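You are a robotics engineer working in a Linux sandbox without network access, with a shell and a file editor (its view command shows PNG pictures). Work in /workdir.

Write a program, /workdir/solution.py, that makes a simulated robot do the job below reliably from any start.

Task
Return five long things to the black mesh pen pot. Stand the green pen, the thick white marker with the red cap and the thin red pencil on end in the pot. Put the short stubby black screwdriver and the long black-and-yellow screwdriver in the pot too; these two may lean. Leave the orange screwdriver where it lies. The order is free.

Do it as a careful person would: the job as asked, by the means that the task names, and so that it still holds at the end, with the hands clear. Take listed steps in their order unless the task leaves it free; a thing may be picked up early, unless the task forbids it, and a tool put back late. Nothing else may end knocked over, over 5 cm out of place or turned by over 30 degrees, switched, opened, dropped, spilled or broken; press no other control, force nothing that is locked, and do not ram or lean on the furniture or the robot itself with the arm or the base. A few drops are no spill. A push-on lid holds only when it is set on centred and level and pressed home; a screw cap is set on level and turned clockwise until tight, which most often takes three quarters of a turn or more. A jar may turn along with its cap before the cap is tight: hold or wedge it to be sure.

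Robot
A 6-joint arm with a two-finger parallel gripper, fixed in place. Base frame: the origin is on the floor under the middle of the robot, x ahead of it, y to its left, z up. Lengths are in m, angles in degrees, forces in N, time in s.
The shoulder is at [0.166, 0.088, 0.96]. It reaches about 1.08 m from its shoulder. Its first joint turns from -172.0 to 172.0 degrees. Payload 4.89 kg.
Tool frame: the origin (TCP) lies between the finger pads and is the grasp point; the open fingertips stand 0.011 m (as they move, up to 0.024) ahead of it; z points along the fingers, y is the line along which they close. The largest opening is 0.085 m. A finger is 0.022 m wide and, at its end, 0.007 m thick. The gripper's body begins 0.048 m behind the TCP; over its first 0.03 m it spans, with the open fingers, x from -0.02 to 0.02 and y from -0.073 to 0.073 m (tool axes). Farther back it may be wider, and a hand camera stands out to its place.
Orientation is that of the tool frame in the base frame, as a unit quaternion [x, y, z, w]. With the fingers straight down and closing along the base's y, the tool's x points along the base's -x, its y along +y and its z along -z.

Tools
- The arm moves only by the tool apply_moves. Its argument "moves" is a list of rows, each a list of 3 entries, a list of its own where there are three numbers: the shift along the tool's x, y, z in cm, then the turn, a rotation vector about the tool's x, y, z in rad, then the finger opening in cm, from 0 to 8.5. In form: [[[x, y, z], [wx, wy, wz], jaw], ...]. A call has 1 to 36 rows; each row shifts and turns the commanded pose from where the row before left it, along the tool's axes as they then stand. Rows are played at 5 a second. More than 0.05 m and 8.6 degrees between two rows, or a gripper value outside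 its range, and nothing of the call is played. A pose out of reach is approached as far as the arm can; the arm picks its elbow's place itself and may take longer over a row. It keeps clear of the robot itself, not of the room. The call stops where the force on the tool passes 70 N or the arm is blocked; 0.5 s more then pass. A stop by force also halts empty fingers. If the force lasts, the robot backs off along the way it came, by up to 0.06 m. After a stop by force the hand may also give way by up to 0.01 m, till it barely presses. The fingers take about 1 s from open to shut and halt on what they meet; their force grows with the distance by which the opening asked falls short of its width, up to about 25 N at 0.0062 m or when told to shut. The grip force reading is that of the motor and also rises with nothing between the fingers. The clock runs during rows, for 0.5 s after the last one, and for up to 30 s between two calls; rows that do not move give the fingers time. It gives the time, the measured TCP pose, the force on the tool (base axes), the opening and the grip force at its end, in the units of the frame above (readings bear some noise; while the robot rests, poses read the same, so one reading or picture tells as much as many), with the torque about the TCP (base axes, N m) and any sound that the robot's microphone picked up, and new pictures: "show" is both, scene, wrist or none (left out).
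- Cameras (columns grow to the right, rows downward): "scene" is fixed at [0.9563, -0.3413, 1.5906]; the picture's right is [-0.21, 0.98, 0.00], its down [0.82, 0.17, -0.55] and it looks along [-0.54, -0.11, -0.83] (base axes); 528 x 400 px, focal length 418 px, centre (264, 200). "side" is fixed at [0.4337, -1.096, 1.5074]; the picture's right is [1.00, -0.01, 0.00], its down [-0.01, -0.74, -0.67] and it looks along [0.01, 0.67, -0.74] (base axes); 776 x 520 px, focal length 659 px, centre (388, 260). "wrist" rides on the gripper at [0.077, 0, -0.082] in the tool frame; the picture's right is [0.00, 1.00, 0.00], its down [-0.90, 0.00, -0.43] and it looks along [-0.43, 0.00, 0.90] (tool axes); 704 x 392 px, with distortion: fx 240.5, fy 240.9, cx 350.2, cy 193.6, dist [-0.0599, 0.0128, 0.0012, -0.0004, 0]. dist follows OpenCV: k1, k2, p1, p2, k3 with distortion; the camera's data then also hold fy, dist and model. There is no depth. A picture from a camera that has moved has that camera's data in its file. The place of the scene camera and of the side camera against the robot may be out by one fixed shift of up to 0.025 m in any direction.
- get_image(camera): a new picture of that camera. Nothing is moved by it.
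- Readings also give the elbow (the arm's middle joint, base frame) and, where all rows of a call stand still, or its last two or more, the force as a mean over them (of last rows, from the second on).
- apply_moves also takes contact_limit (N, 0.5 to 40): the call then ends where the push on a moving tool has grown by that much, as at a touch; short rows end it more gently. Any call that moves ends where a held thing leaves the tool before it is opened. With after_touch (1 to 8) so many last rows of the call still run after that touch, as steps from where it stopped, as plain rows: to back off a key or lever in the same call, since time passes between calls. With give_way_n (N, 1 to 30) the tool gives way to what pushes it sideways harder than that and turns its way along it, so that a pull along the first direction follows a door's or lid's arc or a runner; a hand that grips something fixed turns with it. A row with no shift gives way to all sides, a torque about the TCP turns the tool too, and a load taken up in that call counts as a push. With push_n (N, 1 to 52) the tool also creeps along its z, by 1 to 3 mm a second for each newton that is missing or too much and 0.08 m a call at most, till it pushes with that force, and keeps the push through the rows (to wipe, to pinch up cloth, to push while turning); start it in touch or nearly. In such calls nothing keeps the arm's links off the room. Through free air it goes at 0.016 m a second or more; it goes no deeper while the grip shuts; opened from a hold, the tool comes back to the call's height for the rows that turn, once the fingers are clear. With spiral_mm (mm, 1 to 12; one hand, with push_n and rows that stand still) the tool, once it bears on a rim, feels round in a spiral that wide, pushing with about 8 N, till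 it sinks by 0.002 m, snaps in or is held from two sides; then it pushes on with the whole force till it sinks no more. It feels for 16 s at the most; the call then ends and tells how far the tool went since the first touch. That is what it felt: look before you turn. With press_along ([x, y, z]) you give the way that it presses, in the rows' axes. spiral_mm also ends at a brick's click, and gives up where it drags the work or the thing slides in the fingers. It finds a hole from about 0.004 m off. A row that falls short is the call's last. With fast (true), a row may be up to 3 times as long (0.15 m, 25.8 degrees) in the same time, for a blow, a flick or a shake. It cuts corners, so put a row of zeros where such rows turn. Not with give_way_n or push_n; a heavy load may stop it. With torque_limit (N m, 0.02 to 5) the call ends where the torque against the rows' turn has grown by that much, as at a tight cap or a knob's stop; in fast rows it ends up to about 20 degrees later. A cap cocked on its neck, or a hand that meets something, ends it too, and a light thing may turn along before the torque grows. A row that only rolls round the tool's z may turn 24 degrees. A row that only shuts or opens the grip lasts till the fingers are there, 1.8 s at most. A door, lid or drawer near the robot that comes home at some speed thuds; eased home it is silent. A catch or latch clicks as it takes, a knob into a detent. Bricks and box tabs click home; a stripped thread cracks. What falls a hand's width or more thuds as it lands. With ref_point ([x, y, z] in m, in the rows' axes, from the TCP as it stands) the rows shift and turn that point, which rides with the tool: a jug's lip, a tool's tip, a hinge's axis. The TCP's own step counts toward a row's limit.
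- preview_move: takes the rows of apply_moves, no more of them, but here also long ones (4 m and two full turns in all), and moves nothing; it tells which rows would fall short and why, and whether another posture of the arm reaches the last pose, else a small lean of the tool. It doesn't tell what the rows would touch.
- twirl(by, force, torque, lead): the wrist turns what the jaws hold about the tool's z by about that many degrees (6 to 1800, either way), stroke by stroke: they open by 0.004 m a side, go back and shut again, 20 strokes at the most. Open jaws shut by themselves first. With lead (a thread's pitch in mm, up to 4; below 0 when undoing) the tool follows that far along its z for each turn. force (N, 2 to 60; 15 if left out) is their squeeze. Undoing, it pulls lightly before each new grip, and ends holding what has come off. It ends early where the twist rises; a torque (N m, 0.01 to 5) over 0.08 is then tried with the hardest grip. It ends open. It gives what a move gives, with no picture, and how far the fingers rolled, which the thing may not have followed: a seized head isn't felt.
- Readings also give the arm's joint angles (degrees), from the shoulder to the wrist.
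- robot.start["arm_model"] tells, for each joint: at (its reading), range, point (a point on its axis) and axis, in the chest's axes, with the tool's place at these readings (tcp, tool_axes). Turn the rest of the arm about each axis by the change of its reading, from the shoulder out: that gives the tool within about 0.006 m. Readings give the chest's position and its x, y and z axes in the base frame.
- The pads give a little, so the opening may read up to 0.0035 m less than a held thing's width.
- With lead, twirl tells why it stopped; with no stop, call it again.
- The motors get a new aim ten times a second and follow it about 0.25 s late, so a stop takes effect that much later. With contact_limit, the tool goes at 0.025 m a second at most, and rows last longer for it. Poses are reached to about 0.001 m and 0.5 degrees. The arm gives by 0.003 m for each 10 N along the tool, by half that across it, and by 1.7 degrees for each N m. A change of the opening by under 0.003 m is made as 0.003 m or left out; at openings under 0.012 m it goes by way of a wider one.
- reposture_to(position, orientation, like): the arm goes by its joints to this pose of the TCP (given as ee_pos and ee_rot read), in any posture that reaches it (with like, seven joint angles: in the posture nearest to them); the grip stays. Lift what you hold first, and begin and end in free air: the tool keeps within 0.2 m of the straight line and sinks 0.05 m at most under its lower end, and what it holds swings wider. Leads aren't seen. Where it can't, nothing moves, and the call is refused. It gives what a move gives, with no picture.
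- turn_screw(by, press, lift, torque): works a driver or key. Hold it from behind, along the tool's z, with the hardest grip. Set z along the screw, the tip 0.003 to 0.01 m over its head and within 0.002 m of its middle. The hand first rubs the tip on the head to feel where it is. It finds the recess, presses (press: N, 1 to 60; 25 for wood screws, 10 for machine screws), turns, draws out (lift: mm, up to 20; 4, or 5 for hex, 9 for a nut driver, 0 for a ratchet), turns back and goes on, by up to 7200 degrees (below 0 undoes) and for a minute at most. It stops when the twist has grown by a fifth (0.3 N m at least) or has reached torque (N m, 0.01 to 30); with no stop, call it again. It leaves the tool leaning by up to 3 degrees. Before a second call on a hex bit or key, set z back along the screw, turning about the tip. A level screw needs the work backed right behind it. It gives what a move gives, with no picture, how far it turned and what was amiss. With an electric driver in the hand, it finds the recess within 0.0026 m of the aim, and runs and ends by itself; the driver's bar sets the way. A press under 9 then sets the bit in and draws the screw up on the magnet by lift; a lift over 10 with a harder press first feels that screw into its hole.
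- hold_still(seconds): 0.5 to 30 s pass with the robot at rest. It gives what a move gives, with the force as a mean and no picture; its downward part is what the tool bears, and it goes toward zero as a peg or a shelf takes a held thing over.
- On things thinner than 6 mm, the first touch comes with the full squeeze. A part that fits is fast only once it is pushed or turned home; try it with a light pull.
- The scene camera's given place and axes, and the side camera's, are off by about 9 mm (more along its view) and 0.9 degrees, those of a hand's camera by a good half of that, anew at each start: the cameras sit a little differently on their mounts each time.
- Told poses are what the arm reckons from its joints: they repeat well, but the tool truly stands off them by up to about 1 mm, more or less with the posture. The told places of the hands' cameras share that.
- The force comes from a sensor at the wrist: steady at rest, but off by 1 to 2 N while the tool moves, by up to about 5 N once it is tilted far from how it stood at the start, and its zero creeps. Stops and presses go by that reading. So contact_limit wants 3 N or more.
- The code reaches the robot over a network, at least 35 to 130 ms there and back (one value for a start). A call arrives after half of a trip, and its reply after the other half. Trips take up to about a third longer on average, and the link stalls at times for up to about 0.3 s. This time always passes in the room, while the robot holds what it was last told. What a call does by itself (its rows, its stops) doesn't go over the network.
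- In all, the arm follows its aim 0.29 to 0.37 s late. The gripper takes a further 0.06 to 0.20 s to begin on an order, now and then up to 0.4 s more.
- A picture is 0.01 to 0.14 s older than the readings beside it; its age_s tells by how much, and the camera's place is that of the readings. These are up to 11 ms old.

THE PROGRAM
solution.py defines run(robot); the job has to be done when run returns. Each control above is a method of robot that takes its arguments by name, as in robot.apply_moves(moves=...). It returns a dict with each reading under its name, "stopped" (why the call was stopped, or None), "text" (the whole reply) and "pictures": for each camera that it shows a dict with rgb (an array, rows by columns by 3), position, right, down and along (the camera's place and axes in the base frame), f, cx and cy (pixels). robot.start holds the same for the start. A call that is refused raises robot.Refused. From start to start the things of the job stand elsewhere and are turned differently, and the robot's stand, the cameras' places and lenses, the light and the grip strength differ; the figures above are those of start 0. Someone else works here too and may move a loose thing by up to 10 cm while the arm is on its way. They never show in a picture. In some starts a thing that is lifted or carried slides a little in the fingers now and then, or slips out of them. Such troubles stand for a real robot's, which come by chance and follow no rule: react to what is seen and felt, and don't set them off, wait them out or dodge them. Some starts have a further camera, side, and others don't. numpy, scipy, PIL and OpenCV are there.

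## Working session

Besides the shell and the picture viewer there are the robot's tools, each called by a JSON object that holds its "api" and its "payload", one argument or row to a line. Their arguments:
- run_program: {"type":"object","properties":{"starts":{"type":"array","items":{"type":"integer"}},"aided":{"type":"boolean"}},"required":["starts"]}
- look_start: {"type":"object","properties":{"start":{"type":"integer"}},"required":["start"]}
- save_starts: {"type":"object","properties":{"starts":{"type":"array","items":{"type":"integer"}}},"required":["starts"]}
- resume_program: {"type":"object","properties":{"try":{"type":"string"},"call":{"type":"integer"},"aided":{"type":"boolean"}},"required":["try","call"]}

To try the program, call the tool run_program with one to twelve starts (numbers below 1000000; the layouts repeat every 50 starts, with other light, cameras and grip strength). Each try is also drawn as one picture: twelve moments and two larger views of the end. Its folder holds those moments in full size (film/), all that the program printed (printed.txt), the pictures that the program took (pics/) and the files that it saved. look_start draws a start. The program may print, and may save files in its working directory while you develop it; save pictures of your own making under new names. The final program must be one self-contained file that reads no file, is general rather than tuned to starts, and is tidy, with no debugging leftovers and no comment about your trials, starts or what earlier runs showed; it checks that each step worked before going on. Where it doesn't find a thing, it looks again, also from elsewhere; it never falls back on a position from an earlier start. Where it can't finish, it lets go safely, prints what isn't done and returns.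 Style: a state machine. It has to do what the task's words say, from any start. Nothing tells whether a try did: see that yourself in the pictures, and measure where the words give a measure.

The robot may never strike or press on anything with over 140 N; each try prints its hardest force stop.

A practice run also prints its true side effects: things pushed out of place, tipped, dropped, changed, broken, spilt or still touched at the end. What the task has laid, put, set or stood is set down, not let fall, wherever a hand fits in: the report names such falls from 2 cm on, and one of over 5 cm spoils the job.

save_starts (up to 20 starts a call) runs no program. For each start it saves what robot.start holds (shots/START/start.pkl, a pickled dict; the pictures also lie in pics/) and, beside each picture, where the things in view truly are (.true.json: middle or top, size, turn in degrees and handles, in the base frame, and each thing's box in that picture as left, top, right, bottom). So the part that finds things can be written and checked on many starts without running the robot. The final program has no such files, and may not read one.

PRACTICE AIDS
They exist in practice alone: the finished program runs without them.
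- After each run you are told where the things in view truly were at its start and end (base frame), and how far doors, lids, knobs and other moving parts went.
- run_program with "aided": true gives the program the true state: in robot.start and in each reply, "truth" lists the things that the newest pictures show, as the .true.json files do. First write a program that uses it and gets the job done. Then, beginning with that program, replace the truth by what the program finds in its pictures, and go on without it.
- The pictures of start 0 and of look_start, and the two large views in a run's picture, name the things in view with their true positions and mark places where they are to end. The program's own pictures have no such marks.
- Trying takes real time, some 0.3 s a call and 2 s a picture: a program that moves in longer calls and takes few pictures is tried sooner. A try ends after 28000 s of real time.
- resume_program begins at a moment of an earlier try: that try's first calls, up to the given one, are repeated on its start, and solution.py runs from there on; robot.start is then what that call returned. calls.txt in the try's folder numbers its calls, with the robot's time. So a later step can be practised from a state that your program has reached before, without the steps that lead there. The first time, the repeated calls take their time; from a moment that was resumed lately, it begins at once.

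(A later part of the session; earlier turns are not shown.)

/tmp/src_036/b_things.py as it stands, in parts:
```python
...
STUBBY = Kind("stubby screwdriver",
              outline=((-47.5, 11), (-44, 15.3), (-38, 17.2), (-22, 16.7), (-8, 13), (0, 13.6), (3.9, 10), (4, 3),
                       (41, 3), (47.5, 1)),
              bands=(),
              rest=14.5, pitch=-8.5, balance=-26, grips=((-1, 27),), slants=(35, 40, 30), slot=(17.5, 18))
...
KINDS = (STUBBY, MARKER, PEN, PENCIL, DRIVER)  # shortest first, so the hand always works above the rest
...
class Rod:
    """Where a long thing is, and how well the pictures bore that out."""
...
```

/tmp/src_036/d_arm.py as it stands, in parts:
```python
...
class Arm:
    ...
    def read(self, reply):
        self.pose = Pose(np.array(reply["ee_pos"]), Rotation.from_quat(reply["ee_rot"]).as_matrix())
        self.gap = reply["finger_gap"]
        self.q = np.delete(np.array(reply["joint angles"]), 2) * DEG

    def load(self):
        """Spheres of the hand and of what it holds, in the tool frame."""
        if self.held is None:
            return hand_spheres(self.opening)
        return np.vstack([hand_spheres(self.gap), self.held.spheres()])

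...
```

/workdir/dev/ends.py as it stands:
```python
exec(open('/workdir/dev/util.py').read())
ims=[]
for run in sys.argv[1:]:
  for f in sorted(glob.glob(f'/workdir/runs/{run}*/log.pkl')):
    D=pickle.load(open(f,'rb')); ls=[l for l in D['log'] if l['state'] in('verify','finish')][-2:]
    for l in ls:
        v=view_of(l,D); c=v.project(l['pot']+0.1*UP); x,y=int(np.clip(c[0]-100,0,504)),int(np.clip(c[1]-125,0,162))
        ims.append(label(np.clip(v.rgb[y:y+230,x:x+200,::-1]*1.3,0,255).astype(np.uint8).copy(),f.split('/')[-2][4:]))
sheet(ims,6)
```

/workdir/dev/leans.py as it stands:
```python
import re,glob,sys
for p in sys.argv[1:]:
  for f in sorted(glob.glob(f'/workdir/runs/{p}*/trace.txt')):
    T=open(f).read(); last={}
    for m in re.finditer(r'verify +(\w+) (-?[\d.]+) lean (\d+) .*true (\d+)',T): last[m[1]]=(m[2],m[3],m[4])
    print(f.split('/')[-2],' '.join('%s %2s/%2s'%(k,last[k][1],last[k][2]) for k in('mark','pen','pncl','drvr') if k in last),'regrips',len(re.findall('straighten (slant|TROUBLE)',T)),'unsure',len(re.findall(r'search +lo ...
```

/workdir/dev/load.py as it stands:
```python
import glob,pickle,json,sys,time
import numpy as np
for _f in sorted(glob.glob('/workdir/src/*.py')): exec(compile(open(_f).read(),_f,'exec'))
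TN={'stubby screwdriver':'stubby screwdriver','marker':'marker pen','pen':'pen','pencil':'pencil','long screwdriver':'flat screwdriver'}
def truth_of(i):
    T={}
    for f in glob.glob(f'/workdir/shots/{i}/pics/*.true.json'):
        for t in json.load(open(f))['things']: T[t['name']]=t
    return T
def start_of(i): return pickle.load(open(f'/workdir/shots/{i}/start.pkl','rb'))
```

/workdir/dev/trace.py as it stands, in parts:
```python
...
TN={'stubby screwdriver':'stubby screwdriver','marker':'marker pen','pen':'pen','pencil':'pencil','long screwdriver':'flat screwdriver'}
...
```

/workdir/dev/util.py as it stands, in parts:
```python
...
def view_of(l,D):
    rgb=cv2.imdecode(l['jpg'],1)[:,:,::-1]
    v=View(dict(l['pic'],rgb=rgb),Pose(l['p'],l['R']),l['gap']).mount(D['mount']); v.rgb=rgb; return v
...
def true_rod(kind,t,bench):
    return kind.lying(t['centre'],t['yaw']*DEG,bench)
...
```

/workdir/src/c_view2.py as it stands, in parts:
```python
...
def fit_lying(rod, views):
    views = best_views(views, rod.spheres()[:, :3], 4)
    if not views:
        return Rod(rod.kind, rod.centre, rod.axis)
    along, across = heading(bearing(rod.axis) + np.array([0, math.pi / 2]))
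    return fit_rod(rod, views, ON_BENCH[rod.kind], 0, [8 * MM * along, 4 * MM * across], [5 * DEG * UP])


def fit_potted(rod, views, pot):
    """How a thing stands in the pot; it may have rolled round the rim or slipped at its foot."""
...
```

{"api": "run_program", "payload": {
  "starts": [172,173,174,175,176,177,178,179,180],
  "aided": true
}}

```text
start 172: the program ran to its end; ended at 374 s after 183 calls; force stops 0; side effects: none; picture: runs/037_start172/film.png
truly, at the start (base frame, m): pen middle [0.673, -0.434, 0.755], turned -136.0 degrees; pen pot middle [0.574, -0.675, 0.799], turned -175.0 degrees; marker pen middle [0.667, -0.512, 0.759], turned -178.0 degrees; pencil middle [0.334, -0.476, 0.754], turned -171.0 degrees; stubby screwdriver middle [0.421, -0.344, 0.766], turned -113.0 degrees; flat screwdriver middle [0.415, -0.642, 0.765], turned -72.0 degrees
truly, at the end (base frame, m): pen middle [0.548, -0.666, 0.824], turned 179.0 degrees; pen pot middle [0.574, -0.676, 0.799], turned -175.0 degrees; marker pen middle [0.556, -0.687, 0.821], turned -56.0 degrees; pencil middle [0.591, -0.649, 0.84], turned 53.0 degrees; stubby screwdriver middle [0.587, -0.685, 0.801], turned 135.0 degrees; flat screwdriver middle [0.565, -0.637, 0.857], turned -83.0 degrees; blue backup stick middle [0.587, -0.775, 0.754], turned -70.0 degrees; orange rescue stick middle [0.577, -0.822, 0.754], turned -105.0 degrees; memory card middle [0.648, -0.678, 0.751], turned -140.0 degrees; memory card middle [0.654, -0.728, 0.751], turned 162.0 degrees; spare drive middle [0.65, -0.788, 0.751], turned -156.0 degrees; white data plug at the switch middle [0.515, -0.926, 0.765], turned 180.0 degrees; brass spacer middle [0.643, -0.847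, 0.753], turned -75.0 degrees; brass spacer middle [0.665, -0.832, 0.753], turned -20.0 degrees; brass spacer middle [0.628, -0.875, 0.753], turned -118.0 degrees; brass spacer middle [0.662, -0.862, 0.753], turned -160.0 degrees
truly, parts that move: right arrow key slides from 0 (shut) to 2 (open) mm: -0 at the start, -0 to -0 on the way, -0 at the end; down arrow key slides from 0 (shut) to 2 (open) mm: -0 at the start, -0 to -0 on the way, -0 at the end; up arrow key slides from 0 (shut) to 2 (open) mm: -0 at the start, -0 to -0 on the way, -0 at the end; left arrow key slides from 0 (shut) to 2 (open) mm: -0 at the start, -0 to -0 on the way, -0 at the end; right Shift key slides from 0 (shut) to 2 (open) mm: -0 at the start, -0 to -0 on the way, -0 at the end; parts scale tare button slides from 0 (shut) to 2 (open) mm: -0 at the start, -0 to -0 on the way, -0 at the end; red power slider slides from 0 (shut) to 11 (open) mm: 11 at the start, 11 to 11 on the way, 11 at the end; top pedestal drawer slides from 0 (shut) to 455 (open) mm: 0 at the start, 0 to 0 on the way, 0 at the end

start 173: the program ran to its end; ended at 364 s after 183 calls; force stops 0; side effects: none; picture: runs/037_start173/film.png
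truly, at the start (base frame, m): pen middle [0.774, -0.324, 0.755], turned 51.0 degrees; pen pot middle [0.409, -0.761, 0.799], turned 71.0 degrees; marker pen middle [0.62, -0.343, 0.759], turned -2.0 degrees; pencil middle [0.398, -0.394, 0.754], turned -44.0 degrees; stubby screwdriver middle [0.428, -0.597, 0.766], turned -23.0 degrees; flat screwdriver middle [0.286, -0.606, 0.765], turned 76.0 degrees
truly, at the end (base frame, m): pen middle [0.395, -0.738, 0.825], turned 109.0 degrees; pen pot middle [0.409, -0.761, 0.799], turned 72.0 degrees; marker pen middle [0.387, -0.765, 0.821], turned -70.0 degrees; pencil middle [0.433, -0.739, 0.84], turned 32.0 degrees; stubby screwdriver middle [0.417, -0.774, 0.801], turned 121.0 degrees; flat screwdriver middle [0.419, -0.723, 0.859], turned -121.0 degrees; cross screwdriver middle [0.338, -0.935, 0.765], turned -94.0 degrees; parts scale middle [0.14, -0.72, 0.759], turned 180.0 degrees; pliers middle [0.201, -0.902, 0.758], turned 168.0 degrees; parts scale tare button middle [0.085, -0.634, 0.769], slid to -0.0 (shut 0.0, open 0.002); red power slider middle [0.45, -0.99, 0.783], slid to 0.011 (shut 0.0, open 0.011); white data plug at the switch middle [0.515, -0.926, 0.765], turned -180.0 degrees; insulating tape middle [0.265, -1.015, 0.759], turned 180.0 degrees; orange rescue stick middle [0.577, -0.822, 0.754], turned -105.0 degrees; blue backup stick middle [0.587, -0.775, 0.754], turned -70.0 degrees; network switch middle [0.5, -0.973, 0.765], turned -180.0 degrees
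truly, parts that move: Alt Gr key slides from 0 (shut) to 2 (open) mm: -0 at the start, -0 to -0 on the way, -0 at the end; space bar slides from 0 (shut) to 2 (open) mm: -0 at the start, -0 to -0 on the way, -0 at the end; Semicolon key slides from 0 (shut) to 2 (open) mm: -0 at the start, -0 to -0 on the way, -0 at the end; down arrow key slides from 0 (shut) to 2 (open) mm: -0 at the start, -0 to -0 on the way, -0 at the end; left arrow key slides from 0 (shut) to 2 (open) mm: -0 at the start, -0 to -0 on the way, -0 at the end; right arrow key slides from 0 (shut) to 2 (open) mm: -0 at the start, -0 to -0 on the way, -0 at the end; right Ctrl key slides from 0 (shut) to 2 (open) mm: -0 at the start, -0 to -0 on the way, -0 at the end; up arrow key slides from 0 (shut) to 2 (open) mm: -0 at the start, -0 to -0 on the way, -0 at the end

start 174: the program ran to its end; ended at 592 s after 299 calls; force stops 0; side effects: none; picture: runs/037_start174/film.png
truly, at the start (base frame, m): pen middle [0.837, -0.518, 0.755], turned 19.0 degrees; pen pot middle [0.403, -0.824, 0.799], turned 2.0 degrees; marker pen middle [0.663, -0.586, 0.759], turned 103.0 degrees; pencil middle [0.534, -0.46, 0.754], turned -173.0 degrees; stubby screwdriver middle [0.506, -0.385, 0.766], turned 42.0 degrees; flat screwdriver middle [0.282, -0.653, 0.765], turned -87.0 degrees; parts scale tare button middle [0.085, -0.684, 0.769], slid to -0.0 (shut 0.0, open 0.002)
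truly, at the end (base frame, m): pen middle [0.396, -0.808, 0.824], turned -62.0 degrees; pen pot middle [0.41, -0.831, 0.799], turned 1.0 degrees; marker pen middle [0.389, -0.836, 0.821], turned -70.0 degrees; pencil middle [0.435, -0.813, 0.839], turned -148.0 degrees; stubby screwdriver middle [0.418, -0.844, 0.801], turned 115.0 degrees; flat screwdriver middle [0.411, -0.791, 0.853], turned -84.0 degrees; cross screwdriver middle [0.338, -0.985, 0.765], turned -94.0 degrees; pliers middle [0.201, -0.952, 0.758], turned 168.0 degrees; parts scale middle [0.14, -0.77, 0.759], turned 180.0 degrees; red power slider middle [0.45, -1.04, 0.783], slid to 0.011 (shut 0.0, open 0.011); white data plug at the switch middle [0.515, -0.976, 0.765], turned -180.0 degrees; insulating tape middle [0.265, -1.065, 0.759], turned 180.0 degrees; parts scale tare button middle [0.085, -0.684, 0.769], slid to -0.0 (shut 0.0, open 0.002); empty tape core middle [0.2, -1.05, 0.759], turned 180.0 degrees; orange rescue stick middle [0.577, -0.872, 0.754], turned -105.0 degrees; network switch middle [0.5, -1.023, 0.765], turned -180.0 degrees
truly, parts that move: parts scale tare button slides from 0 (shut) to 2 (open) mm: -0 at the start, -0 to -0 on the way, -0 at the end; Alt Gr key slides from 0 (shut) to 2 (open) mm: -0 at the start, -0 to -0 on the way, -0 at the end; right Ctrl key slides from 0 (shut) to 2 (open) mm: -0 at the start, -0 to -0 on the way, -0 at the end; space bar slides from 0 (shut) to 2 (open) mm: -0 at the start, -0 to -0 on the way, -0 at the end; Comma key slides from 0 (shut) to 2 (open) mm: -0 at the start, -0 to -0 on the way, -0 at the end; full stop key slides from 0 (shut) to 2 (open) mm: -0 at the start, -0 to -0 on the way, -0 at the end; M key slides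 from 0 (shut) to 2 (open) mm: -0 at the start, -0 to -0 on the way, -0 at the end; Slash key slides from 0 (shut) to 2 (open) mm: -0 at the start, -0 to -0 on the way, -0 at the end
carry: stopped in row 12: the held thing left the tool; the commanded pose is now the measured one
take: stopped in row 6: the held thing left the tool; the commanded pose is now the measured one
carry: stopped in row 12: the held thing left the tool; the commanded pose is now the measured one
take: the fingers are empty
carry: stopped in row 14: the held thing left the tool; the commanded pose is now the measured one

start 175: the program ran to its end; ended at 1494 s after 606 calls; force stops 0; side effects: none; picture: runs/037_start175/film.png
truly, at the start (base frame, m): pen middle [0.83, -0.418, 0.755], turned 116.0 degrees; pen pot middle [0.292, -0.757, 0.799], turned 171.0 degrees; marker pen middle [0.573, -0.313, 0.759], turned 17.0 degrees; pencil middle [0.398, -0.401, 0.754], turned 146.0 degrees; stubby screwdriver middle [0.529, -0.625, 0.766], turned -61.0 degrees; flat screwdriver middle [0.39, -0.597, 0.765], turned 101.0 degrees
truly, at the end (base frame, m): pen middle [0.27, -0.74, 0.824], turned 132.0 degrees; pen pot middle [0.293, -0.758, 0.799], turned 171.0 degrees; marker pen middle [0.27, -0.765, 0.821], turned -78.0 degrees; pencil middle [0.312, -0.733, 0.839], turned 59.0 degrees; stubby screwdriver middle [0.299, -0.771, 0.801], turned 115.0 degrees; flat screwdriver middle [0.283, -0.72, 0.858], turned -88.0 degrees; blue backup stick middle [0.537, -0.775, 0.754], turned -70.0 degrees; orange rescue stick middle [0.527, -0.822, 0.754], turned -105.0 degrees; spare drive middle [0.6, -0.788, 0.751], turned -156.0 degrees; memory card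 middle [0.604, -0.728, 0.751], turned 162.0 degrees; brass spacer middle [0.593, -0.847, 0.753], turned -75.0 degrees; brass spacer middle [0.615, -0.832, 0.753], turned -20.0 degrees; memory card middle [0.598, -0.678, 0.751], turned -140.0 degrees; brass spacer middle [0.578, -0.875, 0.753], turned -118.0 degrees; brass spacer middle [0.612, -0.862, 0.753], turned -160.0 degrees; white data plug at the switch middle [0.465, -0.926, 0.765], turned -180.0 degrees
truly, parts that move: space bar slides from 0 (shut) to 2 (open) mm: -0 at the start, -0 to -0 on the way, -0 at the end; Alt Gr key slides from 0 (shut) to 2 (open) mm: -0 at the start, -0 to -0 on the way, -0 at the end; Alt key slides from 0 (shut) to 2 (open) mm: -0 at the start, -0 to -0 on the way, -0 at the end; right Ctrl key slides from 0 (shut) to 2 (open) mm: -0 at the start, -0 to -0 on the way, -0 at the end; Menu key slides from 0 (shut) to 2 (open) mm: -0 at the start, -0 to -0 on the way, -0 at the end; B key slides from 0 (shut) to 2 (open) mm: -0 at the start, -0 to -0 on the way, -0 at the end; N key slides from 0 (shut) to 2 (open) mm: -0 at the start, -0 to -0 on the way, -0 at the end; V key slides from 0 (shut) to 2 (open) mm: -0 at the start, -0 to -0 on the way, -0 at the end
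Not sure: the stubby screwdriver went into the pot, but shows neither there nor on the bench.
Not sure: the long screwdriver went into the pot, but shows neither there nor on the bench.

start 176: the program ran to its end; ended at 1330 s after 637 calls; force stops 0; side effects: none; picture: runs/037_start176/film.png
truly, at the start (base frame, m): pen middle [0.693, -0.396, 0.755], turned 36.0 degrees; pen pot middle [0.316, -0.673, 0.799], turned 139.0 degrees; marker pen middle [0.427, -0.411, 0.759], turned 92.0 degrees; pencil middle [0.233, -0.461, 0.754], turned -1.0 degrees; stubby screwdriver middle [0.5, -0.518, 0.766], turned -71.0 degrees; flat screwdriver middle [0.25, -0.585, 0.765], turned -180.0 degrees
truly, at the end (base frame, m): pen middle [0.294, -0.657, 0.824], turned 128.0 degrees; pen pot middle [0.316, -0.674, 0.799], turned 139.0 degrees; marker pen middle [0.296, -0.689, 0.821], turned -125.0 degrees; pencil middle [0.337, -0.65, 0.839], turned 56.0 degrees; stubby screwdriver middle [0.325, -0.688, 0.801], turned 140.0 degrees; flat screwdriver middle [0.268, -0.612, 0.761], turned 176.0 degrees; parts scale middle [0.09, -0.72, 0.759], turned 180.0 degrees; parts scale tare button middle [0.035, -0.634, 0.769], slid to -0.0 (shut 0.0, open 0.002); pliers middle [0.151, -0.902, 0.758], turned 168.0 degrees; cross screwdriver middle [0.288, -0.935, 0.765], turned -94.0 degrees; blue backup stick middle [0.537, -0.775, 0.754], turned -70.0 degrees; orange rescue stick middle [0.527, -0.822, 0.754], turned -105.0 degrees; memory card middle [0.598, -0.678, 0.751], turned -140.0 degrees; steel parts dish middle [-0.12, -0.66, 0.771], turned 180.0 degrees; memory card middle [0.604, -0.728, 0.751], turned 162.0 degrees
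truly, parts that move: right Ctrl key slides from 0 (shut) to 2 (open) mm: -0 at the start, -0 to -0 on the way, -0 at the end; right Shift key slides from 0 (shut) to 2 (open) mm: -0 at the start, -0 to -0 on the way, -0 at the end; Alt Gr key slides from 0 (shut) to 2 (open) mm: -0 at the start, -0 to -0 on the way, -0 at the end; Slash key slides from 0 (shut) to 2 (open) mm: -0 at the start, -0 to -0 on the way, -0 at the end; full stop key slides from 0 (shut) to 2 (open) mm: -0 at the start, -0 to -0 on the way, -0 at the end; right arrow key slides from 0 (shut) to 2 (open) mm: -0 at the start, -0 to -0 on the way, -0 at the end; down arrow key slides from 0 (shut) to 2 (open) mm: -0 at the start, -0 to -0 on the way, -0 at the end; left arrow key slides from 0 (shut) to 2 (open) mm: -0 at the start, -0 to -0 on the way, -0 at the end
lay: stopped in row 5: the held thing left the tool; the commanded pose is now the measured one
take: stopped in row 6: the held thing left the tool; the commanded pose is now the measured one
take: the fingers missed the long screwdriver
take: the fingers missed the long screwdriver
take: the fingers missed the long screwdriver
take: the fingers missed the long screwdriver
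The long screwdriver is nowhere to be seen.
take: the fingers missed the long screwdriver
take: the fingers missed the long screwdriver
take: the fingers missed the long screwdriver
The long screwdriver is nowhere to be seen.
take: the fingers missed the long screwdriver
take: the fingers missed the long screwdriver
take: the fingers missed the long screwdriver
The long screwdriver is nowhere to be seen.
take: the fingers missed the long screwdriver
take: the fingers missed the long screwdriver
take: the fingers missed the long screwdriver
take: the fingers missed the long screwdriver
Not done: the long screwdriver is not in the pot.

start 177: the program ran to its end; ended at 442 s after 222 calls; force stops 0; side effects: none; picture: runs/037_start177/film.png
truly, at the start (base frame, m): pen middle [0.55, -0.395, 0.755], turned 85.0 degrees; pen pot middle [0.501, -0.697, 0.799], turned -80.0 degrees; marker pen middle [0.797, -0.442, 0.759], turned 166.0 degrees; pencil middle [0.469, -0.464, 0.754], turned -121.0 degrees; stubby screwdriver middle [0.253, -0.386, 0.766], turned 31.0 degrees; flat screwdriver middle [0.335, -0.706, 0.765], turned -45.0 degrees
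truly, at the end (base frame, m): pen middle [0.475, -0.691, 0.824], turned 166.0 degrees; pen pot middle [0.503, -0.7, 0.799], turned -81.0 degrees; marker pen middle [0.485, -0.712, 0.821], turned -59.0 degrees; pencil middle [0.52, -0.675, 0.839], turned 53.0 degrees; stubby screwdriver middle [0.514, -0.711, 0.801], turned 145.0 degrees; flat screwdriver middle [0.488, -0.664, 0.853], turned -66.0 degrees; blue backup stick middle [0.587, -0.775, 0.754], turned -70.0 degrees; orange rescue stick middle [0.577, -0.822, 0.754], turned -105.0 degrees; cross screwdriver middle [0.338, -0.935, 0.765], turned -94.0 degrees; white data plug at the switch middle [0.515, -0.926, 0.765], turned 180.0 degrees; memory card middle [0.648, -0.678, 0.751], turned -140.0 degrees; memory card middle [0.654, -0.728, 0.751], turned 162.0 degrees; parts scale middle [0.14, -0.72, 0.759], turned 180.0 degrees; red power slider middle [0.45, -0.99, 0.783], slid to 0.011 (shut 0.0, open 0.011); spare drive middle [0.65, -0.788, 0.751], turned -156.0 degrees; pliers middle [0.2, -0.902, 0.758], turned 168.0 degrees
truly, parts that move: down arrow key slides from 0 (shut) to 2 (open) mm: -0 at the start, -0 to -0 on the way, -0 at the end; right arrow key slides from 0 (shut) to 2 (open) mm: -0 at the start, -0 to -0 on the way, -0 at the end; left arrow key slides from 0 (shut) to 2 (open) mm: -0 at the start, -0 to -0 on the way, -0 at the end; right Ctrl key slides from 0 (shut) to 2 (open) mm: -0 at the start, -0 to -0 on the way, -0 at the end; up arrow key slides from 0 (shut) to 2 (open) mm: -0 at the start, -0 to -0 on the way, -0 at the end; Alt Gr key slides from 0 (shut) to 2 (open) mm: -0 at the start, -0 to -0 on the way, -0 at the end; right Shift key slides from 0 (shut) to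 2 (open) mm: -0 at the start, -0 to -0 on the way, -0 at the end; parts scale tare button slides from 0 (shut) to 2 (open) mm: -0 at the start, -0 to -0 on the way, -0 at the end
carry: stopped in row 4: the held thing left the tool; the commanded pose is now the measured one
carry: stopped in row 5: the held thing left the tool; the commanded pose is now the measured one
take: stopped in row 8: the held thing left the tool; the commanded pose is now the measured one

start 178: the program ran to its end; ended at 350 s after 183 calls; force stops 0; side effects: none; picture: runs/037_start178/film.png
truly, at the start (base frame, m): pen middle [0.886, -0.416, 0.755], turned -80.0 degrees; pen pot middle [0.44, -0.832, 0.799], turned -80.0 degrees; marker pen middle [0.581, -0.58, 0.759], turned 75.0 degrees; pencil middle [0.473, -0.354, 0.754], turned -49.0 degrees; stubby screwdriver middle [0.299, -0.476, 0.766], turned 37.0 degrees; flat screwdriver middle [0.3, -0.585, 0.765], turned -180.0 degrees; parts scale tare button middle [0.085, -0.634, 0.769], slid to -0.0 (shut 0.0, open 0.002)
truly, at the end (base frame, m): pen middle [0.42, -0.82, 0.824], turned -19.0 degrees; pen pot middle [0.442, -0.834, 0.799], turned -80.0 degrees; marker pen middle [0.424, -0.844, 0.821], turned -68.0 degrees; pencil middle [0.466, -0.813, 0.839], turned 38.0 degrees; stubby screwdriver middle [0.452, -0.846, 0.801], turned 126.0 degrees; flat screwdriver middle [0.434, -0.795, 0.852], turned -71.0 degrees; cross screwdriver middle [0.338, -0.935, 0.765], turned -94.0 degrees; pliers middle [0.201, -0.902, 0.758], turned 168.0 degrees; red power slider middle [0.45, -0.99, 0.783], slid to 0.011 (shut 0.0, open 0.011); bolt middle [0.333, -1.151, 1.008], turned 175.0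 degrees; white data plug at the switch middle [0.515, -0.926, 0.765], turned -180.0 degrees; bolt middle [0.258, -1.155, 1.008], turned -177.0 degrees; network switch middle [0.5, -0.973, 0.765], turned -180.0 degrees; insulating tape middle [0.265, -1.015, 0.759], turned 180.0 degrees; empty tape core middle [0.2, -1.0, 0.759], turned 180.0 degrees; parts scale middle [0.14, -0.72, 0.759], turned 180.0 degrees
truly, parts that move: parts scale tare button slides from 0 (shut) to 2 (open) mm: -0 at the start, -0 to -0 on the way, -0 at the end; Alt Gr key slides from 0 (shut) to 2 (open) mm: -0 at the start, -0 to -0 on the way, -0 at the end; left arrow key slides from 0 (shut) to 2 (open) mm: -0 at the start, -0 to -0 on the way, -0 at the end; right Ctrl key slides from 0 (shut) to 2 (open) mm: -0 at the start, -0 to -0 on the way, -0 at the end; space bar slides from 0 (shut) to 2 (open) mm: -0 at the start, -0 to -0 on the way, -0 at the end; down arrow key slides from 0 (shut) to 2 (open) mm: -0 at the start, -0 to -0 on the way, -0 at the end; right arrow key slides from 0 (shut) to 2 (open) mm: -0 at the start, -0 to -0 on the way, -0 at the end; up arrow key slides from 0 (shut) to 2 (open) mm: -0 at the start, -0 to -0 on the way, -0 at the end
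take: the fingers missed the pencil

start 179: the program ran to its end; ended at 444 s after 219 calls; force stops 0; side effects: none; picture: runs/037_start179/film.png
truly, at the start (base frame, m): pen middle [0.345, 0.809, 0.755], turned -116.0 degrees; pen pot middle [0.674, 0.48, 0.799], turned -60.0 degrees; marker pen middle [0.286, 0.666, 0.759], turned -7.0 degrees; pencil middle [0.436, 0.32, 0.754], turned 99.0 degrees; stubby screwdriver middle [0.433, 0.181, 0.766], turned 159.0 degrees; flat screwdriver middle [0.64, 0.329, 0.765], turned -144.0 degrees; parts scale tare button middle [0.584, 0.085, 0.769], slid to -0.0 (shut 0.0, open 0.002); parts scale middle [0.67, 0.14, 0.759], turned -90.0 degrees
truly, at the end (base frame, m): pen middle [0.665, 0.456, 0.824], turned -142.0 degrees; pen pot middle [0.676, 0.482, 0.799], turned -60.0 degrees; marker pen middle [0.692, 0.464, 0.821], turned 33.0 degrees; pencil middle [0.647, 0.492, 0.839], turned 174.0 degrees; stubby screwdriver middle [0.687, 0.493, 0.801], turned -135.0 degrees; flat screwdriver middle [0.642, 0.46, 0.858], turned 26.0 degrees; cross screwdriver middle [0.885, 0.338, 0.765], turned -4.0 degrees; blue backup stick middle [0.725, 0.587, 0.754], turned 20.0 degrees; orange rescue stick middle [0.772, 0.577, 0.754], turned -15.0 degrees; white data plug at the switch middle [0.876, 0.515, 0.765], turned -90.0 degrees; red power slider middle [0.94, 0.45, 0.783], slid to 0.011 (shut 0.0, open 0.011); pliers middle [0.852, 0.201, 0.758], turned -102.0 degrees; parts scale middle [0.67, 0.14, 0.759], turned -90.0 degrees; network switch middle [0.923, 0.5, 0.765], turned -90.0 degrees; spare drive middle [0.738, 0.65, 0.751], turned -66.0 degrees; memory card middle [0.678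, 0.654, 0.751], turned -108.0 degrees
truly, parts that move: parts scale tare button slides from 0 (shut) to 2 (open) mm: -0 at the start, -0 to -0 on the way, -0 at the end; down arrow key slides from 0 (shut) to 2 (open) mm: -0 at the start, -0 to -0 on the way, -0 at the end; left arrow key slides from 0 (shut) to 2 (open) mm: -0 at the start, -0 to -0 on the way, -0 at the end; right arrow key slides from 0 (shut) to 2 (open) mm: -0 at the start, -0 to -0 on the way, -0 at the end; right Ctrl key slides from 0 (shut) to 2 (open) mm: -0 at the start, -0 to -0 on the way, -0 at the end; up arrow key slides from 0 (shut) to 2 (open) mm: -0 at the start, -0 to -0 on the way, -0 at the end; Alt Gr key slides from 0 (shut) to 2 (open) mm: -0 at the start, -0 to -0 on the way, -0 at the end; right Shift key slides from 0 (shut) to 2 (open) mm: -0 at the start, -0 to -0 on the way, -0 at the end

start 180: the program ran to its end; ended at 329 s after 171 calls; force stops 0; side effects: none; picture: runs/037_start180/film.png
truly, at the start (base frame, m): pen middle [0.692, -0.416, 0.755], turned -95.0 degrees; pen pot middle [0.52, -0.627, 0.799], turned 63.0 degrees; marker pen middle [0.517, -0.327, 0.759], turned -106.0 degrees; pencil middle [0.384, -0.503, 0.754], turned 171.0 degrees; stubby screwdriver middle [0.27, -0.346, 0.766], turned 24.0 degrees; flat screwdriver middle [0.25, -0.585, 0.765], turned -180.0 degrees
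truly, at the end (base frame, m): pen middle [0.5, -0.622, 0.824], turned -22.0 degrees; pen pot middle [0.525, -0.632, 0.799], turned 64.0 degrees; marker pen middle [0.515, -0.653, 0.821], turned 89.0 degrees; pencil middle [0.538, -0.604, 0.839], turned 77.0 degrees; stubby screwdriver middle [0.536, -0.644, 0.801], turned 144.0 degrees; flat screwdriver middle [0.504, -0.598, 0.852], turned -52.0 degrees; blue backup stick middle [0.537, -0.775, 0.754], turned -70.0 degrees; memory card middle [0.598, -0.678, 0.751], turned -140.0 degrees; memory card middle [0.604, -0.728, 0.751], turned 162.0 degrees; orange rescue stick middle [0.527, -0.822, 0.754], turned -105.0 degrees; spare drive middle [0.6, -0.788, 0.751], turned -156.0 degrees; brass spacer middle [0.593, -0.847, 0.753], turned -75.0 degrees; brass spacer middle [0.615, -0.832, 0.753], turned -20.0 degrees; white data plug at the switch middle [0.465, -0.926, 0.765], turned -180.0 degrees; brass spacer middle [0.578, -0.875, 0.753], turned -118.0 degrees; brass spacer middle [0.612, -0.862, 0.753], turned -160.0 degrees
truly, parts that move: right Ctrl key slides from 0 (shut) to 2 (open) mm: -0 at the start, -0 to -0 on the way, -0 at the end; Alt Gr key slides from 0 (shut) to 2 (open) mm: -0 at the start, -0 to -0 on the way, -0 at the end; right Shift key slides from 0 (shut) to 2 (open) mm: -0 at the start, -0 to -0 on the way, -0 at the end; Slash key slides from 0 (shut) to 2 (open) mm: -0 at the start, -0 to -0 on the way, -0 at the end; full stop key slides from 0 (shut) to 2 (open) mm: -0 at the start, -0 to -0 on the way, -0 at the end; Comma key slides from 0 (shut) to 2 (open) mm: -0 at the start, -0 to -0 on the way, -0 at the end; Enter key slides from 0 (shut) to 2 (open) mm: -0 at the start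, -0 to -0 on the way, -0 at the end; right arrow key slides from 0 (shut) to 2 (open) mm: -0 at the start, -0 to -0 on the way, -0 at the end
```

```bash
cd /workdir && python3 dev/leans.py 036; python3 dev/leans.py 037
```

```text
036_start160 mark  1/ 0 pen 15/ 9 pncl  9/ 6 drvr 16/13 regrips 0 unsure 0
036_start161 mark  1/ 0 pen 15/11 pncl  9/ 6 drvr 13/13 regrips 0 unsure 0
036_start162 mark  1/ 0 pen  9/10 pncl 10/ 9 drvr 16/ 8 regrips 1 unsure 0
036_start163 mark  0/ 0 pen 12/10 pncl 10/ 9 drvr 21/18 regrips 1 unsure 0
036_start164 mark  1/ 0 pen 11/ 2 pncl  8/ 1 drvr 19/18 regrips 0 unsure 0
036_start165 mark  0/ 0 pen 13/10 pncl 11/ 6 drvr 12/ 9 regrips 0 unsure 0
036_start166 mark  1/ 0 pen 12/ 9 pncl  8/ 6 drvr 12/ 7 regrips 0 unsure 0
036_start167 mark  1/ 0 pen 11/10 pncl  8/ 7 drvr 13/ 7 regrips 0 unsure 0
036_start168 mark  0/ 0 pen 13/11 pncl 10/ 7 drvr 13/12 regrips 0 unsure 0
036_start169 mark  1/ 0 pen 10/ 9 pncl  5/ 6 drvr 14/10 regrips 0 unsure 0
036_start170 mark  2/ 0 pen 16/13 pncl 12/11 drvr 16/20 regrips 0 unsure 0
036_start171 mark  1/ 0 pen 12/12 pncl 11/ 6 drvr 21/17 regrips 0 unsure 0
037_start172 mark  1/ 0 pen 12/ 6 pncl  5/ 6 drvr 14/12 regrips 0 unsure 0
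037_start173 mark  1/ 0 pen  7/ 8 pncl  9/ 6 drvr  8/ 6 regrips 0 unsure 0
037_start174 mark  1/ 0 pen  9/10 pncl 10/ 6 drvr 19/16 regrips 0 unsure 0
037_start175 mark  1/ 0 pen 10/ 8 pncl 11/ 9 drvr 12/ 8 regrips 0 unsure 20
037_start176 mark  1/ 0 pen 12/10 pncl 11/ 6 regrips 0 unsure 12
037_start177 mark  1/ 0 pen 10/ 6 pncl  8/ 6 drvr 20/18 regrips 0 unsure 0
037_start178 mark  2/ 0 pen  7/ 5 pncl  7/ 6 drvr 21/18 regrips 0 unsure 0
037_start179 mark  2/ 0 pen 13/11 pncl 11/ 8 drvr 13/11 regrips 0 unsure 0
037_start180 mark  0/ 0 pen 10/11 pncl  7/ 6 drvr 23/18 regrips 0 unsure 0
```

```bash
cd /workdir && grep -n "drvr\|take  " runs/037_start176/trace.txt | cut -c1-150 | sed -n '8,62p'
```

```text
29:  68   166 take     slant 35 place 27 gap 6.0
44: 100   223 take       touch dz -3.1 F [-0.5, -0.5, 1.4]
45: 103   228 take     slant 45 place 44 gap 17.7
58: 129   277 take       touch dz -1.9 F [-1.4, 0.1, 1.5]
59: 132   282 take     slant 45 place 40 gap 8.8
73: 158   332 take       touch dz -2.1 F [-1.3, 1.0, 1.9]
74: 161   336 take     slant 45 place 50 gap 7.7
86: 181   377 approach locate drvr 0.72 [ 0.25  -0.585] err 0 -0 -1 yaw -0
87: 184   385 approach locate drvr 0.62 [ 0.251 -0.585] err -1 -0 -1 yaw -1
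88: 185   386 approach drvr end -1 slant 60 potting 0 -> take
89: 187   392 take       touch dz -4.0 F [0.6, -0.3, 0.4]
90: 190   396 take     TROUBLE drvr Trouble('stopped in row 6: the held thing left the tool; the commanded pose is now the measured one') gap 0.0 at [
91: 199   408 search   locate drvr 0.70 [ 0.267 -0.61 ] err -0 -4 3 yaw -3
92: 201   414 approach locate drvr 0.61 [ 0.267 -0.61 ] err 1 -4 3 yaw -4
93: 204   423 approach locate drvr 0.63 [ 0.267 -0.611] err 0 -3 3 yaw -3
94: 205   425 approach drvr end -1 slant 75 potting 0 -> take
95: 207   430 take       touch dz -3.3 F [0.8, -0.4, 0.9]
96: 209   433 take     TROUBLE drvr Trouble('the fingers missed the long screwdriver') gap 6.0 at [ 0.252 -0.609  0.777]
97: 217   444 search   locate drvr 0.70 [ 0.267 -0.61 ] err 0 -4 3 yaw -3
98: 219   452 approach locate drvr 0.66 [ 0.268 -0.61 ] err -0 -4 3 yaw -3
99: 222   460 approach locate drvr 0.66 [ 0.267 -0.61 ] err 1 -4 3 yaw -3
100: 223   462 approach drvr end -1 slant 75 potting 0 -> take
101: 225   468 take       touch dz -3.4 F [0.5, 0.2, 0.5]
102: 227   470 take     TROUBLE drvr Trouble('the fingers missed the long screwdriver') gap 6.0 at [ 0.25  -0.608  0.777]
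103: 235   481 search   locate drvr 0.69 [ 0.268 -0.61 ] err -1 -4 3 yaw -3
104: 237   489 approach locate drvr 0.65 [ 0.27  -0.611] err -2 -4 3 yaw -3
105: 240   498 approach locate drvr 0.64 [ 0.268 -0.61 ] err -1 -4 3 yaw -3
106: 241   500 approach drvr end -1 slant 75 potting 0 -> take
107: 243   505 take       touch dz -3.2 F [1.0, -0.2, 0.7]
108: 245   507 take     TROUBLE drvr Trouble('the fingers missed the long screwdriver') gap 6.0 at [ 0.252 -0.609  0.777]
109: 253   519 search   locate drvr 0.71 [ 0.268 -0.61 ] err -0 -4 3 yaw -3
110: 255   526 approach locate drvr NO [0.65, 0.63, 0.33]
111: 258   535 approach locate drvr NO [0.63, 0.63, 0.34]
112: 259   537 approach drvr end -1 slant 75 potting 0 -> take
113: 261   542 take       touch dz -3.3 F [0.8, -0.5, 0.5]
114: 263   545 take     TROUBLE drvr Trouble('the fingers missed the long screwdriver') gap 6.0 at [ 0.251 -0.609  0.777]
115: 271   556 search   locate drvr NO [0.69, 0.33, 0.3]
116: 275   565 search   locate drvr NO [0.66, 0.66, 0.35]
117: 293   602 search   locate drvr NO [0.65, 0.65, 0.37]
118: 311   642 search   locate drvr NO [0.65, 0.37, 0.37]
119: 323   668 search   closer drvr NO
120: 335   693 search   locate drvr 0.71 [ 0.268 -0.61 ] err -1 -4 3 yaw -3
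121: 337   700 approach locate drvr 0.64 [ 0.269 -0.61 ] err -2 -4 3 yaw -3
122: 340   709 approach locate drvr 0.66 [ 0.267 -0.61 ] err 0 -4 3 yaw -3
123: 341   710 approach drvr end -1 slant 75 potting 0 -> take
124: 343   716 take       touch dz -3.2 F [0.6, -0.4, 0.6]
125: 345   718 take     TROUBLE drvr Trouble('the fingers missed the long screwdriver') gap 6.0 at [ 0.251 -0.609  0.777]
126: 353   730 search   locate drvr 0.67 [ 0.268 -0.61 ] err -0 -4 3 yaw -3
127: 355   737 approach locate drvr 0.68 [ 0.267 -0.61 ] err -0 -4 3 yaw -3
128: 358   746 approach locate drvr 0.62 [ 0.268 -0.61 ] err -1 -4 3 yaw -3
129: 359   747 approach drvr end -1 slant 75 potting 0 -> take
130: 361   752 take       touch dz -3.1 F [0.7, -0.3, 0.9]
131: 363   755 take     TROUBLE drvr Trouble('the fingers missed the long screwdriver') gap 6.0 at [ 0.252 -0.609  0.777]
132: 371   767 search   locate drvr 0.68 [ 0.267 -0.61 ] err -0 -4 3 yaw -2
133: 373   774 approach locate drvr 0.68 [ 0.269 -0.611] err -2 -4 3 yaw -2
```

```bash
cd /workdir && cat src/f_plan.py | sed -n 1,125p
```

```text
# ---------------------------------------------------------------- planning

HOVER = 0.04  # the last look at a lying thing is taken this far above its grip
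TIP_CLEARANCE = 1.2 * MM
FINGER_ROOM = 0.018  # the fingers open this much wider than what they take
NUDGE = 0.04  # how far a thing that can't be taken is pushed at a time
RIM_BERTH = 5 * MM  # so that a clip doesn't catch on the rim


@dataclass
class Grip:
    """A way to take a lying thing. The fingers slope towards one of its ends, and the camera looks over it."""
    kind: Kind
    end: int
    place: float
    slant: float
    potting: bool  # that end can go into the pot; else the thing can only be moved

    @property
    def width(self):
        return 2 * float(self.kind.radius(self.place + np.array([-12, 0, 12]) * MM).max())

    @property
    def opening(self):
        return self.width + FINGER_ROOM

    def pose(self, rod, bench):
        along, c, s = heading(bearing(self.end * rod.axis)), math.cos(self.slant), math.sin(self.slant)
        R = axes_from(c * along - s * UP, s * along + c * UP)
        tips = np.append(rod.at(self.place)[:2], bench + TIP_CLEARANCE + FINGER_HALF_WIDTH * c)
        return Pose(tips - fingertip_reach(self.width) * R[:, 2], R)

    def like(self, other):
        return (self.kind, self.end, self.place) == (other.kind, other.end, other.place)

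    def fits(self, room, rod, margin=5 * MM):
        """Whether the arm gets down to this grip and up again without meeting anything."""
        pose = self.pose(rod, room.bench)
        top = room.above(pose, np.vstack([hand_spheres(self.opening), rod.seen_from(pose).spheres()]))
        return (all(room.arm_fits(pose.towards(top, share)) for share in (0, 0.5, 1))
                and all(room.hand_gap(pose.towards(top, share), self.opening, self.kind) > margin
                        for share in np.linspace(0, 1, 12)))


def potting_grips(kind):
    return [Grip(kind, end, place * MM, slant * DEG, True) for slant in kind.slants for end, place in kind.grips]


def moving_grips(kind):
    places = [kind.balance * MM + share * kind.half for share in (0, 0.25, -0.25, 0.5, -0.5)]
    return [Grip(kind, end, place, slant * DEG, False) for place in places if abs(place) < kind.half - 0.015
            for slant in (90, 75, 60, 45) for end in (1, -1)]


def pose_holding(held, place, point, axis, closing):
    """The tool's pose that puts this place of the held thing at a point, with its axis and the pads set so."""
    R = axes_from(axis, closing) @ axes_from(held.axis, np.array([0.0, 1.0, 0.0])).T
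    return Pose(point - R @ held.at(place), R)


def plan_lift(room, pose, load, kind):
    """Where to lift a thing to: up, and in over the bench as far as the way is free."""
    inward = (room.pot - pose.p) * [1, 1, 0]
    for reach in np.linspace(np.clip(np.linalg.norm(inward) - 0.25, 0, 0.15), 0, 4):
        top = room.above(pose.shifted(reach * unit(inward)), load)
        path = [pose.towards(top, share) for share in np.linspace(0.1, 1, 10)]
        if all(room.arm_fits(step) and room.things_gap(place_spheres(load, step), kind) > 5 * MM for step in path):
            break
    return top


def plan_lay(room, rod, grip):
    """Where to lay a thing, carried in this grip, so that it can then be taken for the pot."""
    kind = rod.kind
    ends = np.array([-1, 1]) * kind.half
    corners = np.vstack([seen.at([-seen.kind.half, seen.kind.half]) for seen in room.first_seen.values()])
    free = cv2.convexHull(corners[:, :2].astype(np.float32))  # the things came from bare bench
    options = []
    for spot in level_grid(rod.centre - 0.24, rod.centre + 0.25, 0, 0.03).reshape(-1, 3):
        for swivel in np.arange(-180, 180, 15) * DEG:
            laid = kind.lying(spot, bearing(rod.axis) + swivel, room.bench)
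            outside = sum(max(0.02 - cv2.pointPolygonTest(free, end[:2].tolist(), True), 0) for end in laid.at(ends))
            options.append((np.linalg.norm(laid.centre - rod.centre) + 0.03 * abs(swivel) + 5 * outside, laid))
    options.sort(key=lambda option: option[0])
    best = [other for other in potting_grips(kind) if other.slant == kind.slants[0] * DEG]
    for _, laid in options[:2500]:
        if (room.things_gap(laid.spheres(), kind) < 0.03 or room.pot_gap(laid.spheres()) < 0.05
                or any(laid.apart(failed) < 0.05 for failed in room.unreached)):
            continue
        askew = [kind.lying(laid.centre, bearing(laid.axis) + error * DEG, room.bench) for error in (-12, 12, 0)]
        if grip.fits(room, laid) and any(all(other.fits(room, lie) for lie in askew) for other in best):
            return laid
    return None


def nudges(rod):
    """Ways to push a lying thing: the spot to push on, the direction, and how it should then lie."""
    kind, along = rod.kind, heading(bearing(rod.axis))
    for way in (1, -1):
        yield rod.at(-way * kind.half), way * along, Rod(kind, rod.centre + NUDGE * way * along, rod.axis)
        side = way * np.cross(UP, along)
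        for end in (0, 1, -1):
            place = 0.7 * end * kind.half if end else kind.balance * MM
            after = Rod(kind, rod.centre + NUDGE * side / (1 + abs(end)),
                        unit(rod.axis + end * NUDGE / (1.4 * kind.half) * side))
            yield rod.at(place) - kind.radius(place) * side, side, after


def plan_nudge(room, rod):
    """The first and last pose of a stroke of the shut fingers that makes a thing easier to take; None if none does."""
    def gain(after):
        grips = min(sum(grip.fits(room, after) for grip in moving_grips(rod.kind)), 4)
        return math.dist(rod.centre, room.centre) - math.dist(after.centre, room.centre) + grips * NUDGE / 2

    def clear(pose, margin, skip=None):
        top = room.above(pose, hand_spheres(0))
        return room.arm_fits(pose) and room.arm_fits(top) and all(
            room.hand_gap(pose.towards(top, share), 0, skip) > margin for share in np.linspace(0, 1, 12))

    pushes = [(gain(after), spot, way) for spot, way, after in nudges(rod)
              if room.pot_gap(after.spheres()) > min(room.pot_gap(rod.spheres()), 5 * MM) - MM]
    pushes = sorted((push for push in pushes if push[0] > NUDGE / 4), key=lambda push: -push[0])
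    tilts = [(0, 0)] + list(itertools.product((20 * DEG, 40 * DEG), np.arange(8) * 45 * DEG))
    for margin, (_, spot, way), (tilt, towards), twist in itertools.product((4 * MM, MM), pushes, tilts, range(8)):
        R = axes_from(math.sin(tilt) * heading(towards) - math.cos(tilt) * UP, heading(bearing(way) + twist * 45 * DEG))
```

```bash
cd /workdir && grep -E "verify|search|held" runs/037_start175/trace.txt | grep -E "stub|drvr|locate_pot" | cut -c1-120 | awk 'NR<=14 || NR>40' | head -44; python3 dev/ends.py 037_start175 2>&1 | tail -2
```

```text
  38    99 search   locate drvr 0.61 [ 0.389 -0.597] err 0 1 -2 yaw -0
  38    99 search   locate stub NO [0.38, 0.31, 0.3]
  56   153 search   locate drvr 0.52 [ 0.389 -0.596] err 1 0 -2 yaw -0
  56   153 search   locate stub NO [0.48, 0.47, 0.41]
  74   203 search   closer stub 0.60 [ 0.529 -0.626] err 1 -0 -1 yaw -2
 121   297 verify   locate_pot ok 0.68 err [-2.  1.]
 127   308 verify   locate_pot ok 0.70 err [-1.  1.]
 127   308 verify     stub 0.15 lean 1 az 173 err 0 -0 4 yaw -23 true 7
 131   316 search   locate drvr 0.68 [ 0.389 -0.598] err -1 1 -2 yaw -1
 131   316 search   locate stub NO [0.48, 0.45, 0.43]
 149   361 search   locate drvr 0.62 [ 0.389 -0.597] err 0 1 -2 yaw -1
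 149   361 search   locate stub NO [0.37, 0.31, 0.31]
 167   415 search   locate drvr 0.48 [ 0.389 -0.596] err 1 1 -2 yaw -1
 167   415 search   locate stub NO [0.48, 0.46, 0.46]
 435  1073 search   locate drvr 0.60 [ 0.39  -0.597] err 0 0 -2 yaw -1
 435  1073 search   locate stub NO [0.37, 0.28, 0.28]
 453  1124 search   locate drvr 0.51 [ 0.39  -0.597] err 1 0 -2 yaw -1
 453  1124 search   locate stub NO [0.49, 0.48, 0.41]
 471  1175 search   closer stub NO
 500  1238 verify   locate_pot ok 0.43 err [-2.  1.]
 506  1251 verify   locate_pot ok 0.44 err [-2.  1.]
 506  1251 verify     stub 0.15 lean 1 az 173 err 0 0 4 yaw -23 true 7
 506  1251 verify     drvr 0.22 lean 12 az -179 err -1 0 3 yaw 8 true 8
 512  1264 search   locate drvr NO [0.22, 0.21, 0.19]
 530  1302 search   locate drvr NO [0.18, 0.18, 0.18]
 548  1338 search   locate drvr NO [0.21, 0.2, 0.19]
 548  1338 search   closer drvr NO
 552  1348 search   locate stub NO [0.35, 0.33, 0.27]
 570  1393 search   locate stub NO [0.37, 0.29, 0.28]
 588  1441 search   locate stub NO [0.48, 0.4, 0.38]
 606  1494 search   closer stub NO
```

View /workdir/dev/a.png

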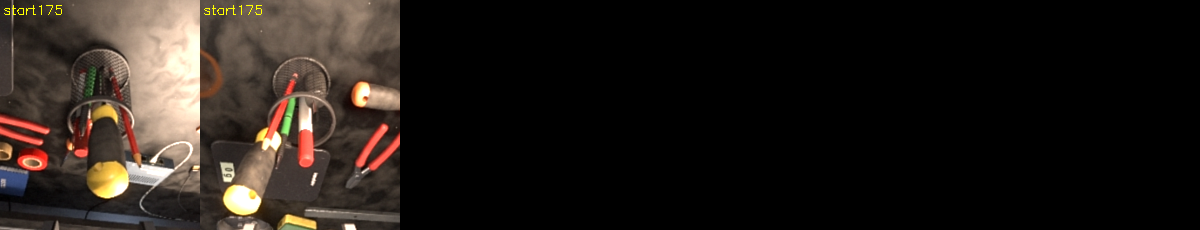

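```bash
cd /workdir && cat > dev/t_wb.py <<'E'
exec(open('/workdir/dev/util.py').read())
old=colour_maps
def cast(rgb):
    s=rgb[::4,::4].reshape(-1,3).astype(np.float32)+1
    return np.median(s/s.mean(axis=1,keepdims=True),axis=0)
def wb1(rgb):
    c=cast(rgb); return old(np.minimum(rgb*(c.max()/c),255))
def wb2(rgb):
    c=cast(rgb); x=rgb.astype(np.float32); return old(np.minimum(x/(c+(1-c)*np.clip((x-200)/55,0,1)),255))
part=int(sys.argv[1]); R=[]
files=[f for f in sorted(glob.glob('/workdir/runs/*/log.pkl')) if f.split('/')[-2][:3] in '021 022 027 029 030 031 033 035 036 037'][part::2]
for f in files:
    run=f.split('/')[-2]; D=pickle.load(open(f,'rb')); L=D['log']; bench=D['bench']
    G=[(st,list(g)) for st,g in itertools.groupby(L,key=lambda l:l['state'])]
    sv=G[0][1]; T={}
    for l in sv: T.update(l['truth'])
    ver=[i for i,(st,g) in enumerate(G) if st=='verify']; res={}
    for name,fn in(('old',old),('wb1',wb1),('wb2',wb2)):
        colour_maps=fn; vs=[view_of(l,D) for l in sv]; o={}
        for k in KINDS:
            if TN[k.name] in T: o['ly '+k.name]=fit_lying(true_rod(k,T[TN[k.name]],bench),vs).score
        for vi,kinds in ((ver[:1],[STUBBY]),(ver[-1:],KINDS[1:])):
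            for i in vi:
                g=G[i][1]; ws=[view_of(l,D) for l in g[:3]]; P=g[0]['potted']
                for k in kinds:
                    if k.name in P and TN[k.name] in g[0]['truth']:
                        o['pot '+k.name]=fit_potted(Rod(k,*P[k.name]),ws,g[0]['pot']).score
        res[name]=o
    R.append((run,cast(vs[7].rgb),res))
pickle.dump(R,open('/tmp/wb%d.pkl'%part,'wb'))
E
cat > /tmp/wbr.py <<'E'
import pickle,numpy as np
R=pickle.load(open('/tmp/wb0.pkl','rb'))+pickle.load(open('/tmp/wb1.pkl','rb')); np.set_printoptions(precision=2,suppress=True,linewidth=150)
C=np.array([r[1] for r in R]); print(len(R),'r/b',np.percentile(C[:,0]/C[:,2],[0,5,25,50,75,95,100]),'g',np.percentile(C[:,1],[0,5,50,95,100]))
for k in sorted({k for r in R for k in r[2]['old']}):
    print('%-24s'%k,*[np.percentile([r[2][n][k] for r in R if k in r[2][n]],[0,3,10,50]) for n in r'old wb1 wb2'.split()])
E
export OMP_NUM_THREADS=1 OPENBLAS_NUM_THREADS=1; python3 dev/t_wb.py 0 & cd /workdir; python3 dev/t_wb.py 1; wait; python3 /tmp/wbr.py
```

```text
Still running in the background as job /tmp/bash_jobs.1000/63238e7dd338 (pid 12105).
```

```bash
cd /tmp/bash_jobs.1000/63238e7dd338; cat stdout stderr | tail -20; python3 - <<'E'
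import pickle,numpy as np
R=pickle.load(open('/tmp/wb0.pkl','rb'))+pickle.load(open('/tmp/wb1.pkl','rb'))
for r in sorted(R,key=lambda r:-r[1][0]/r[1][2])[:4]: print(r[0],r[1].round(2),{k[:7]:(round(v,2),round(r[2]['wb1'][k],2),round(r[2]['wb2'][k],2)) for k,v in r[2]['old'].items() if 'screw' in k})
E
```

```text
97 r/b [0.91 0.94 1.   1.04 1.08 1.13 1.3 ] g [0.99 1.   1.01 1.03 1.03]
ly long screwdriver      [0.47 0.49 0.56 0.67] [0.48 0.52 0.56 0.67] [0.43 0.51 0.57 0.68]
ly marker                [0.64 0.73 0.74 0.82] [0.64 0.72 0.73 0.81] [0.64 0.72 0.74 0.82]
ly pen                   [0.55 0.57 0.61 0.67] [0.55 0.58 0.61 0.67] [0.55 0.57 0.61 0.67]
ly pencil                [0.6  0.66 0.71 0.78] [0.57 0.66 0.69 0.78] [0.58 0.66 0.7  0.78]
ly stubby screwdriver    [0.4  0.55 0.6  0.68] [0.55 0.56 0.6  0.68] [0.55 0.56 0.6  0.68]
pot long screwdriver     [0.24 0.29 0.34 0.43] [0.28 0.3  0.37 0.44] [0.29 0.32 0.37 0.44]
pot marker               [0.32 0.33 0.37 0.47] [0.32 0.33 0.38 0.47] [0.31 0.33 0.38 0.47]
pot pen                  [-0.03  0.11  0.15  0.25] [0.05 0.11 0.18 0.25] [0.05 0.11 0.18 0.25]
pot pencil               [0.22 0.28 0.32 0.48] [0.22 0.29 0.32 0.48] [0.22 0.29 0.32 0.48]
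pot stubby screwdriver   [0.2  0.33 0.36 0.4 ] [0.29 0.33 0.36 0.41] [0.31 0.34 0.36 0.41]
037_start175 [1.14 0.99 0.87] {'ly stub': (0.4, 0.6, 0.62), 'ly long': (0.56, 0.48, 0.43), 'pot stu': (0.2, 0.38, 0.36), 'pot lon': (0.29, 0.39, 0.42)}
033_start136 [1.07 1.01 0.91] {'ly stub': (0.74, 0.74, 0.74), 'ly long': (0.7, 0.62, 0.64), 'pot stu': (0.45, 0.47, 0.47), 'pot lon': (0.34, 0.37, 0.38)}
033_start132 [1.06 1.02 0.92] {'ly stub': (0.61, 0.6, 0.6), 'ly long': (0.72, 0.67, 0.71), 'pot stu': (0.39, 0.41, 0.42), 'pot lon': (0.45, 0.49, 0.49)}
033_start137 [1.05 1.02 0.92] {'ly stub': (0.66, 0.66, 0.66), 'ly long': (0.59, 0.56, 0.6), 'pot stu': (0.4, 0.44, 0.44), 'pot lon': (0.42, 0.47, 0.48)}
```

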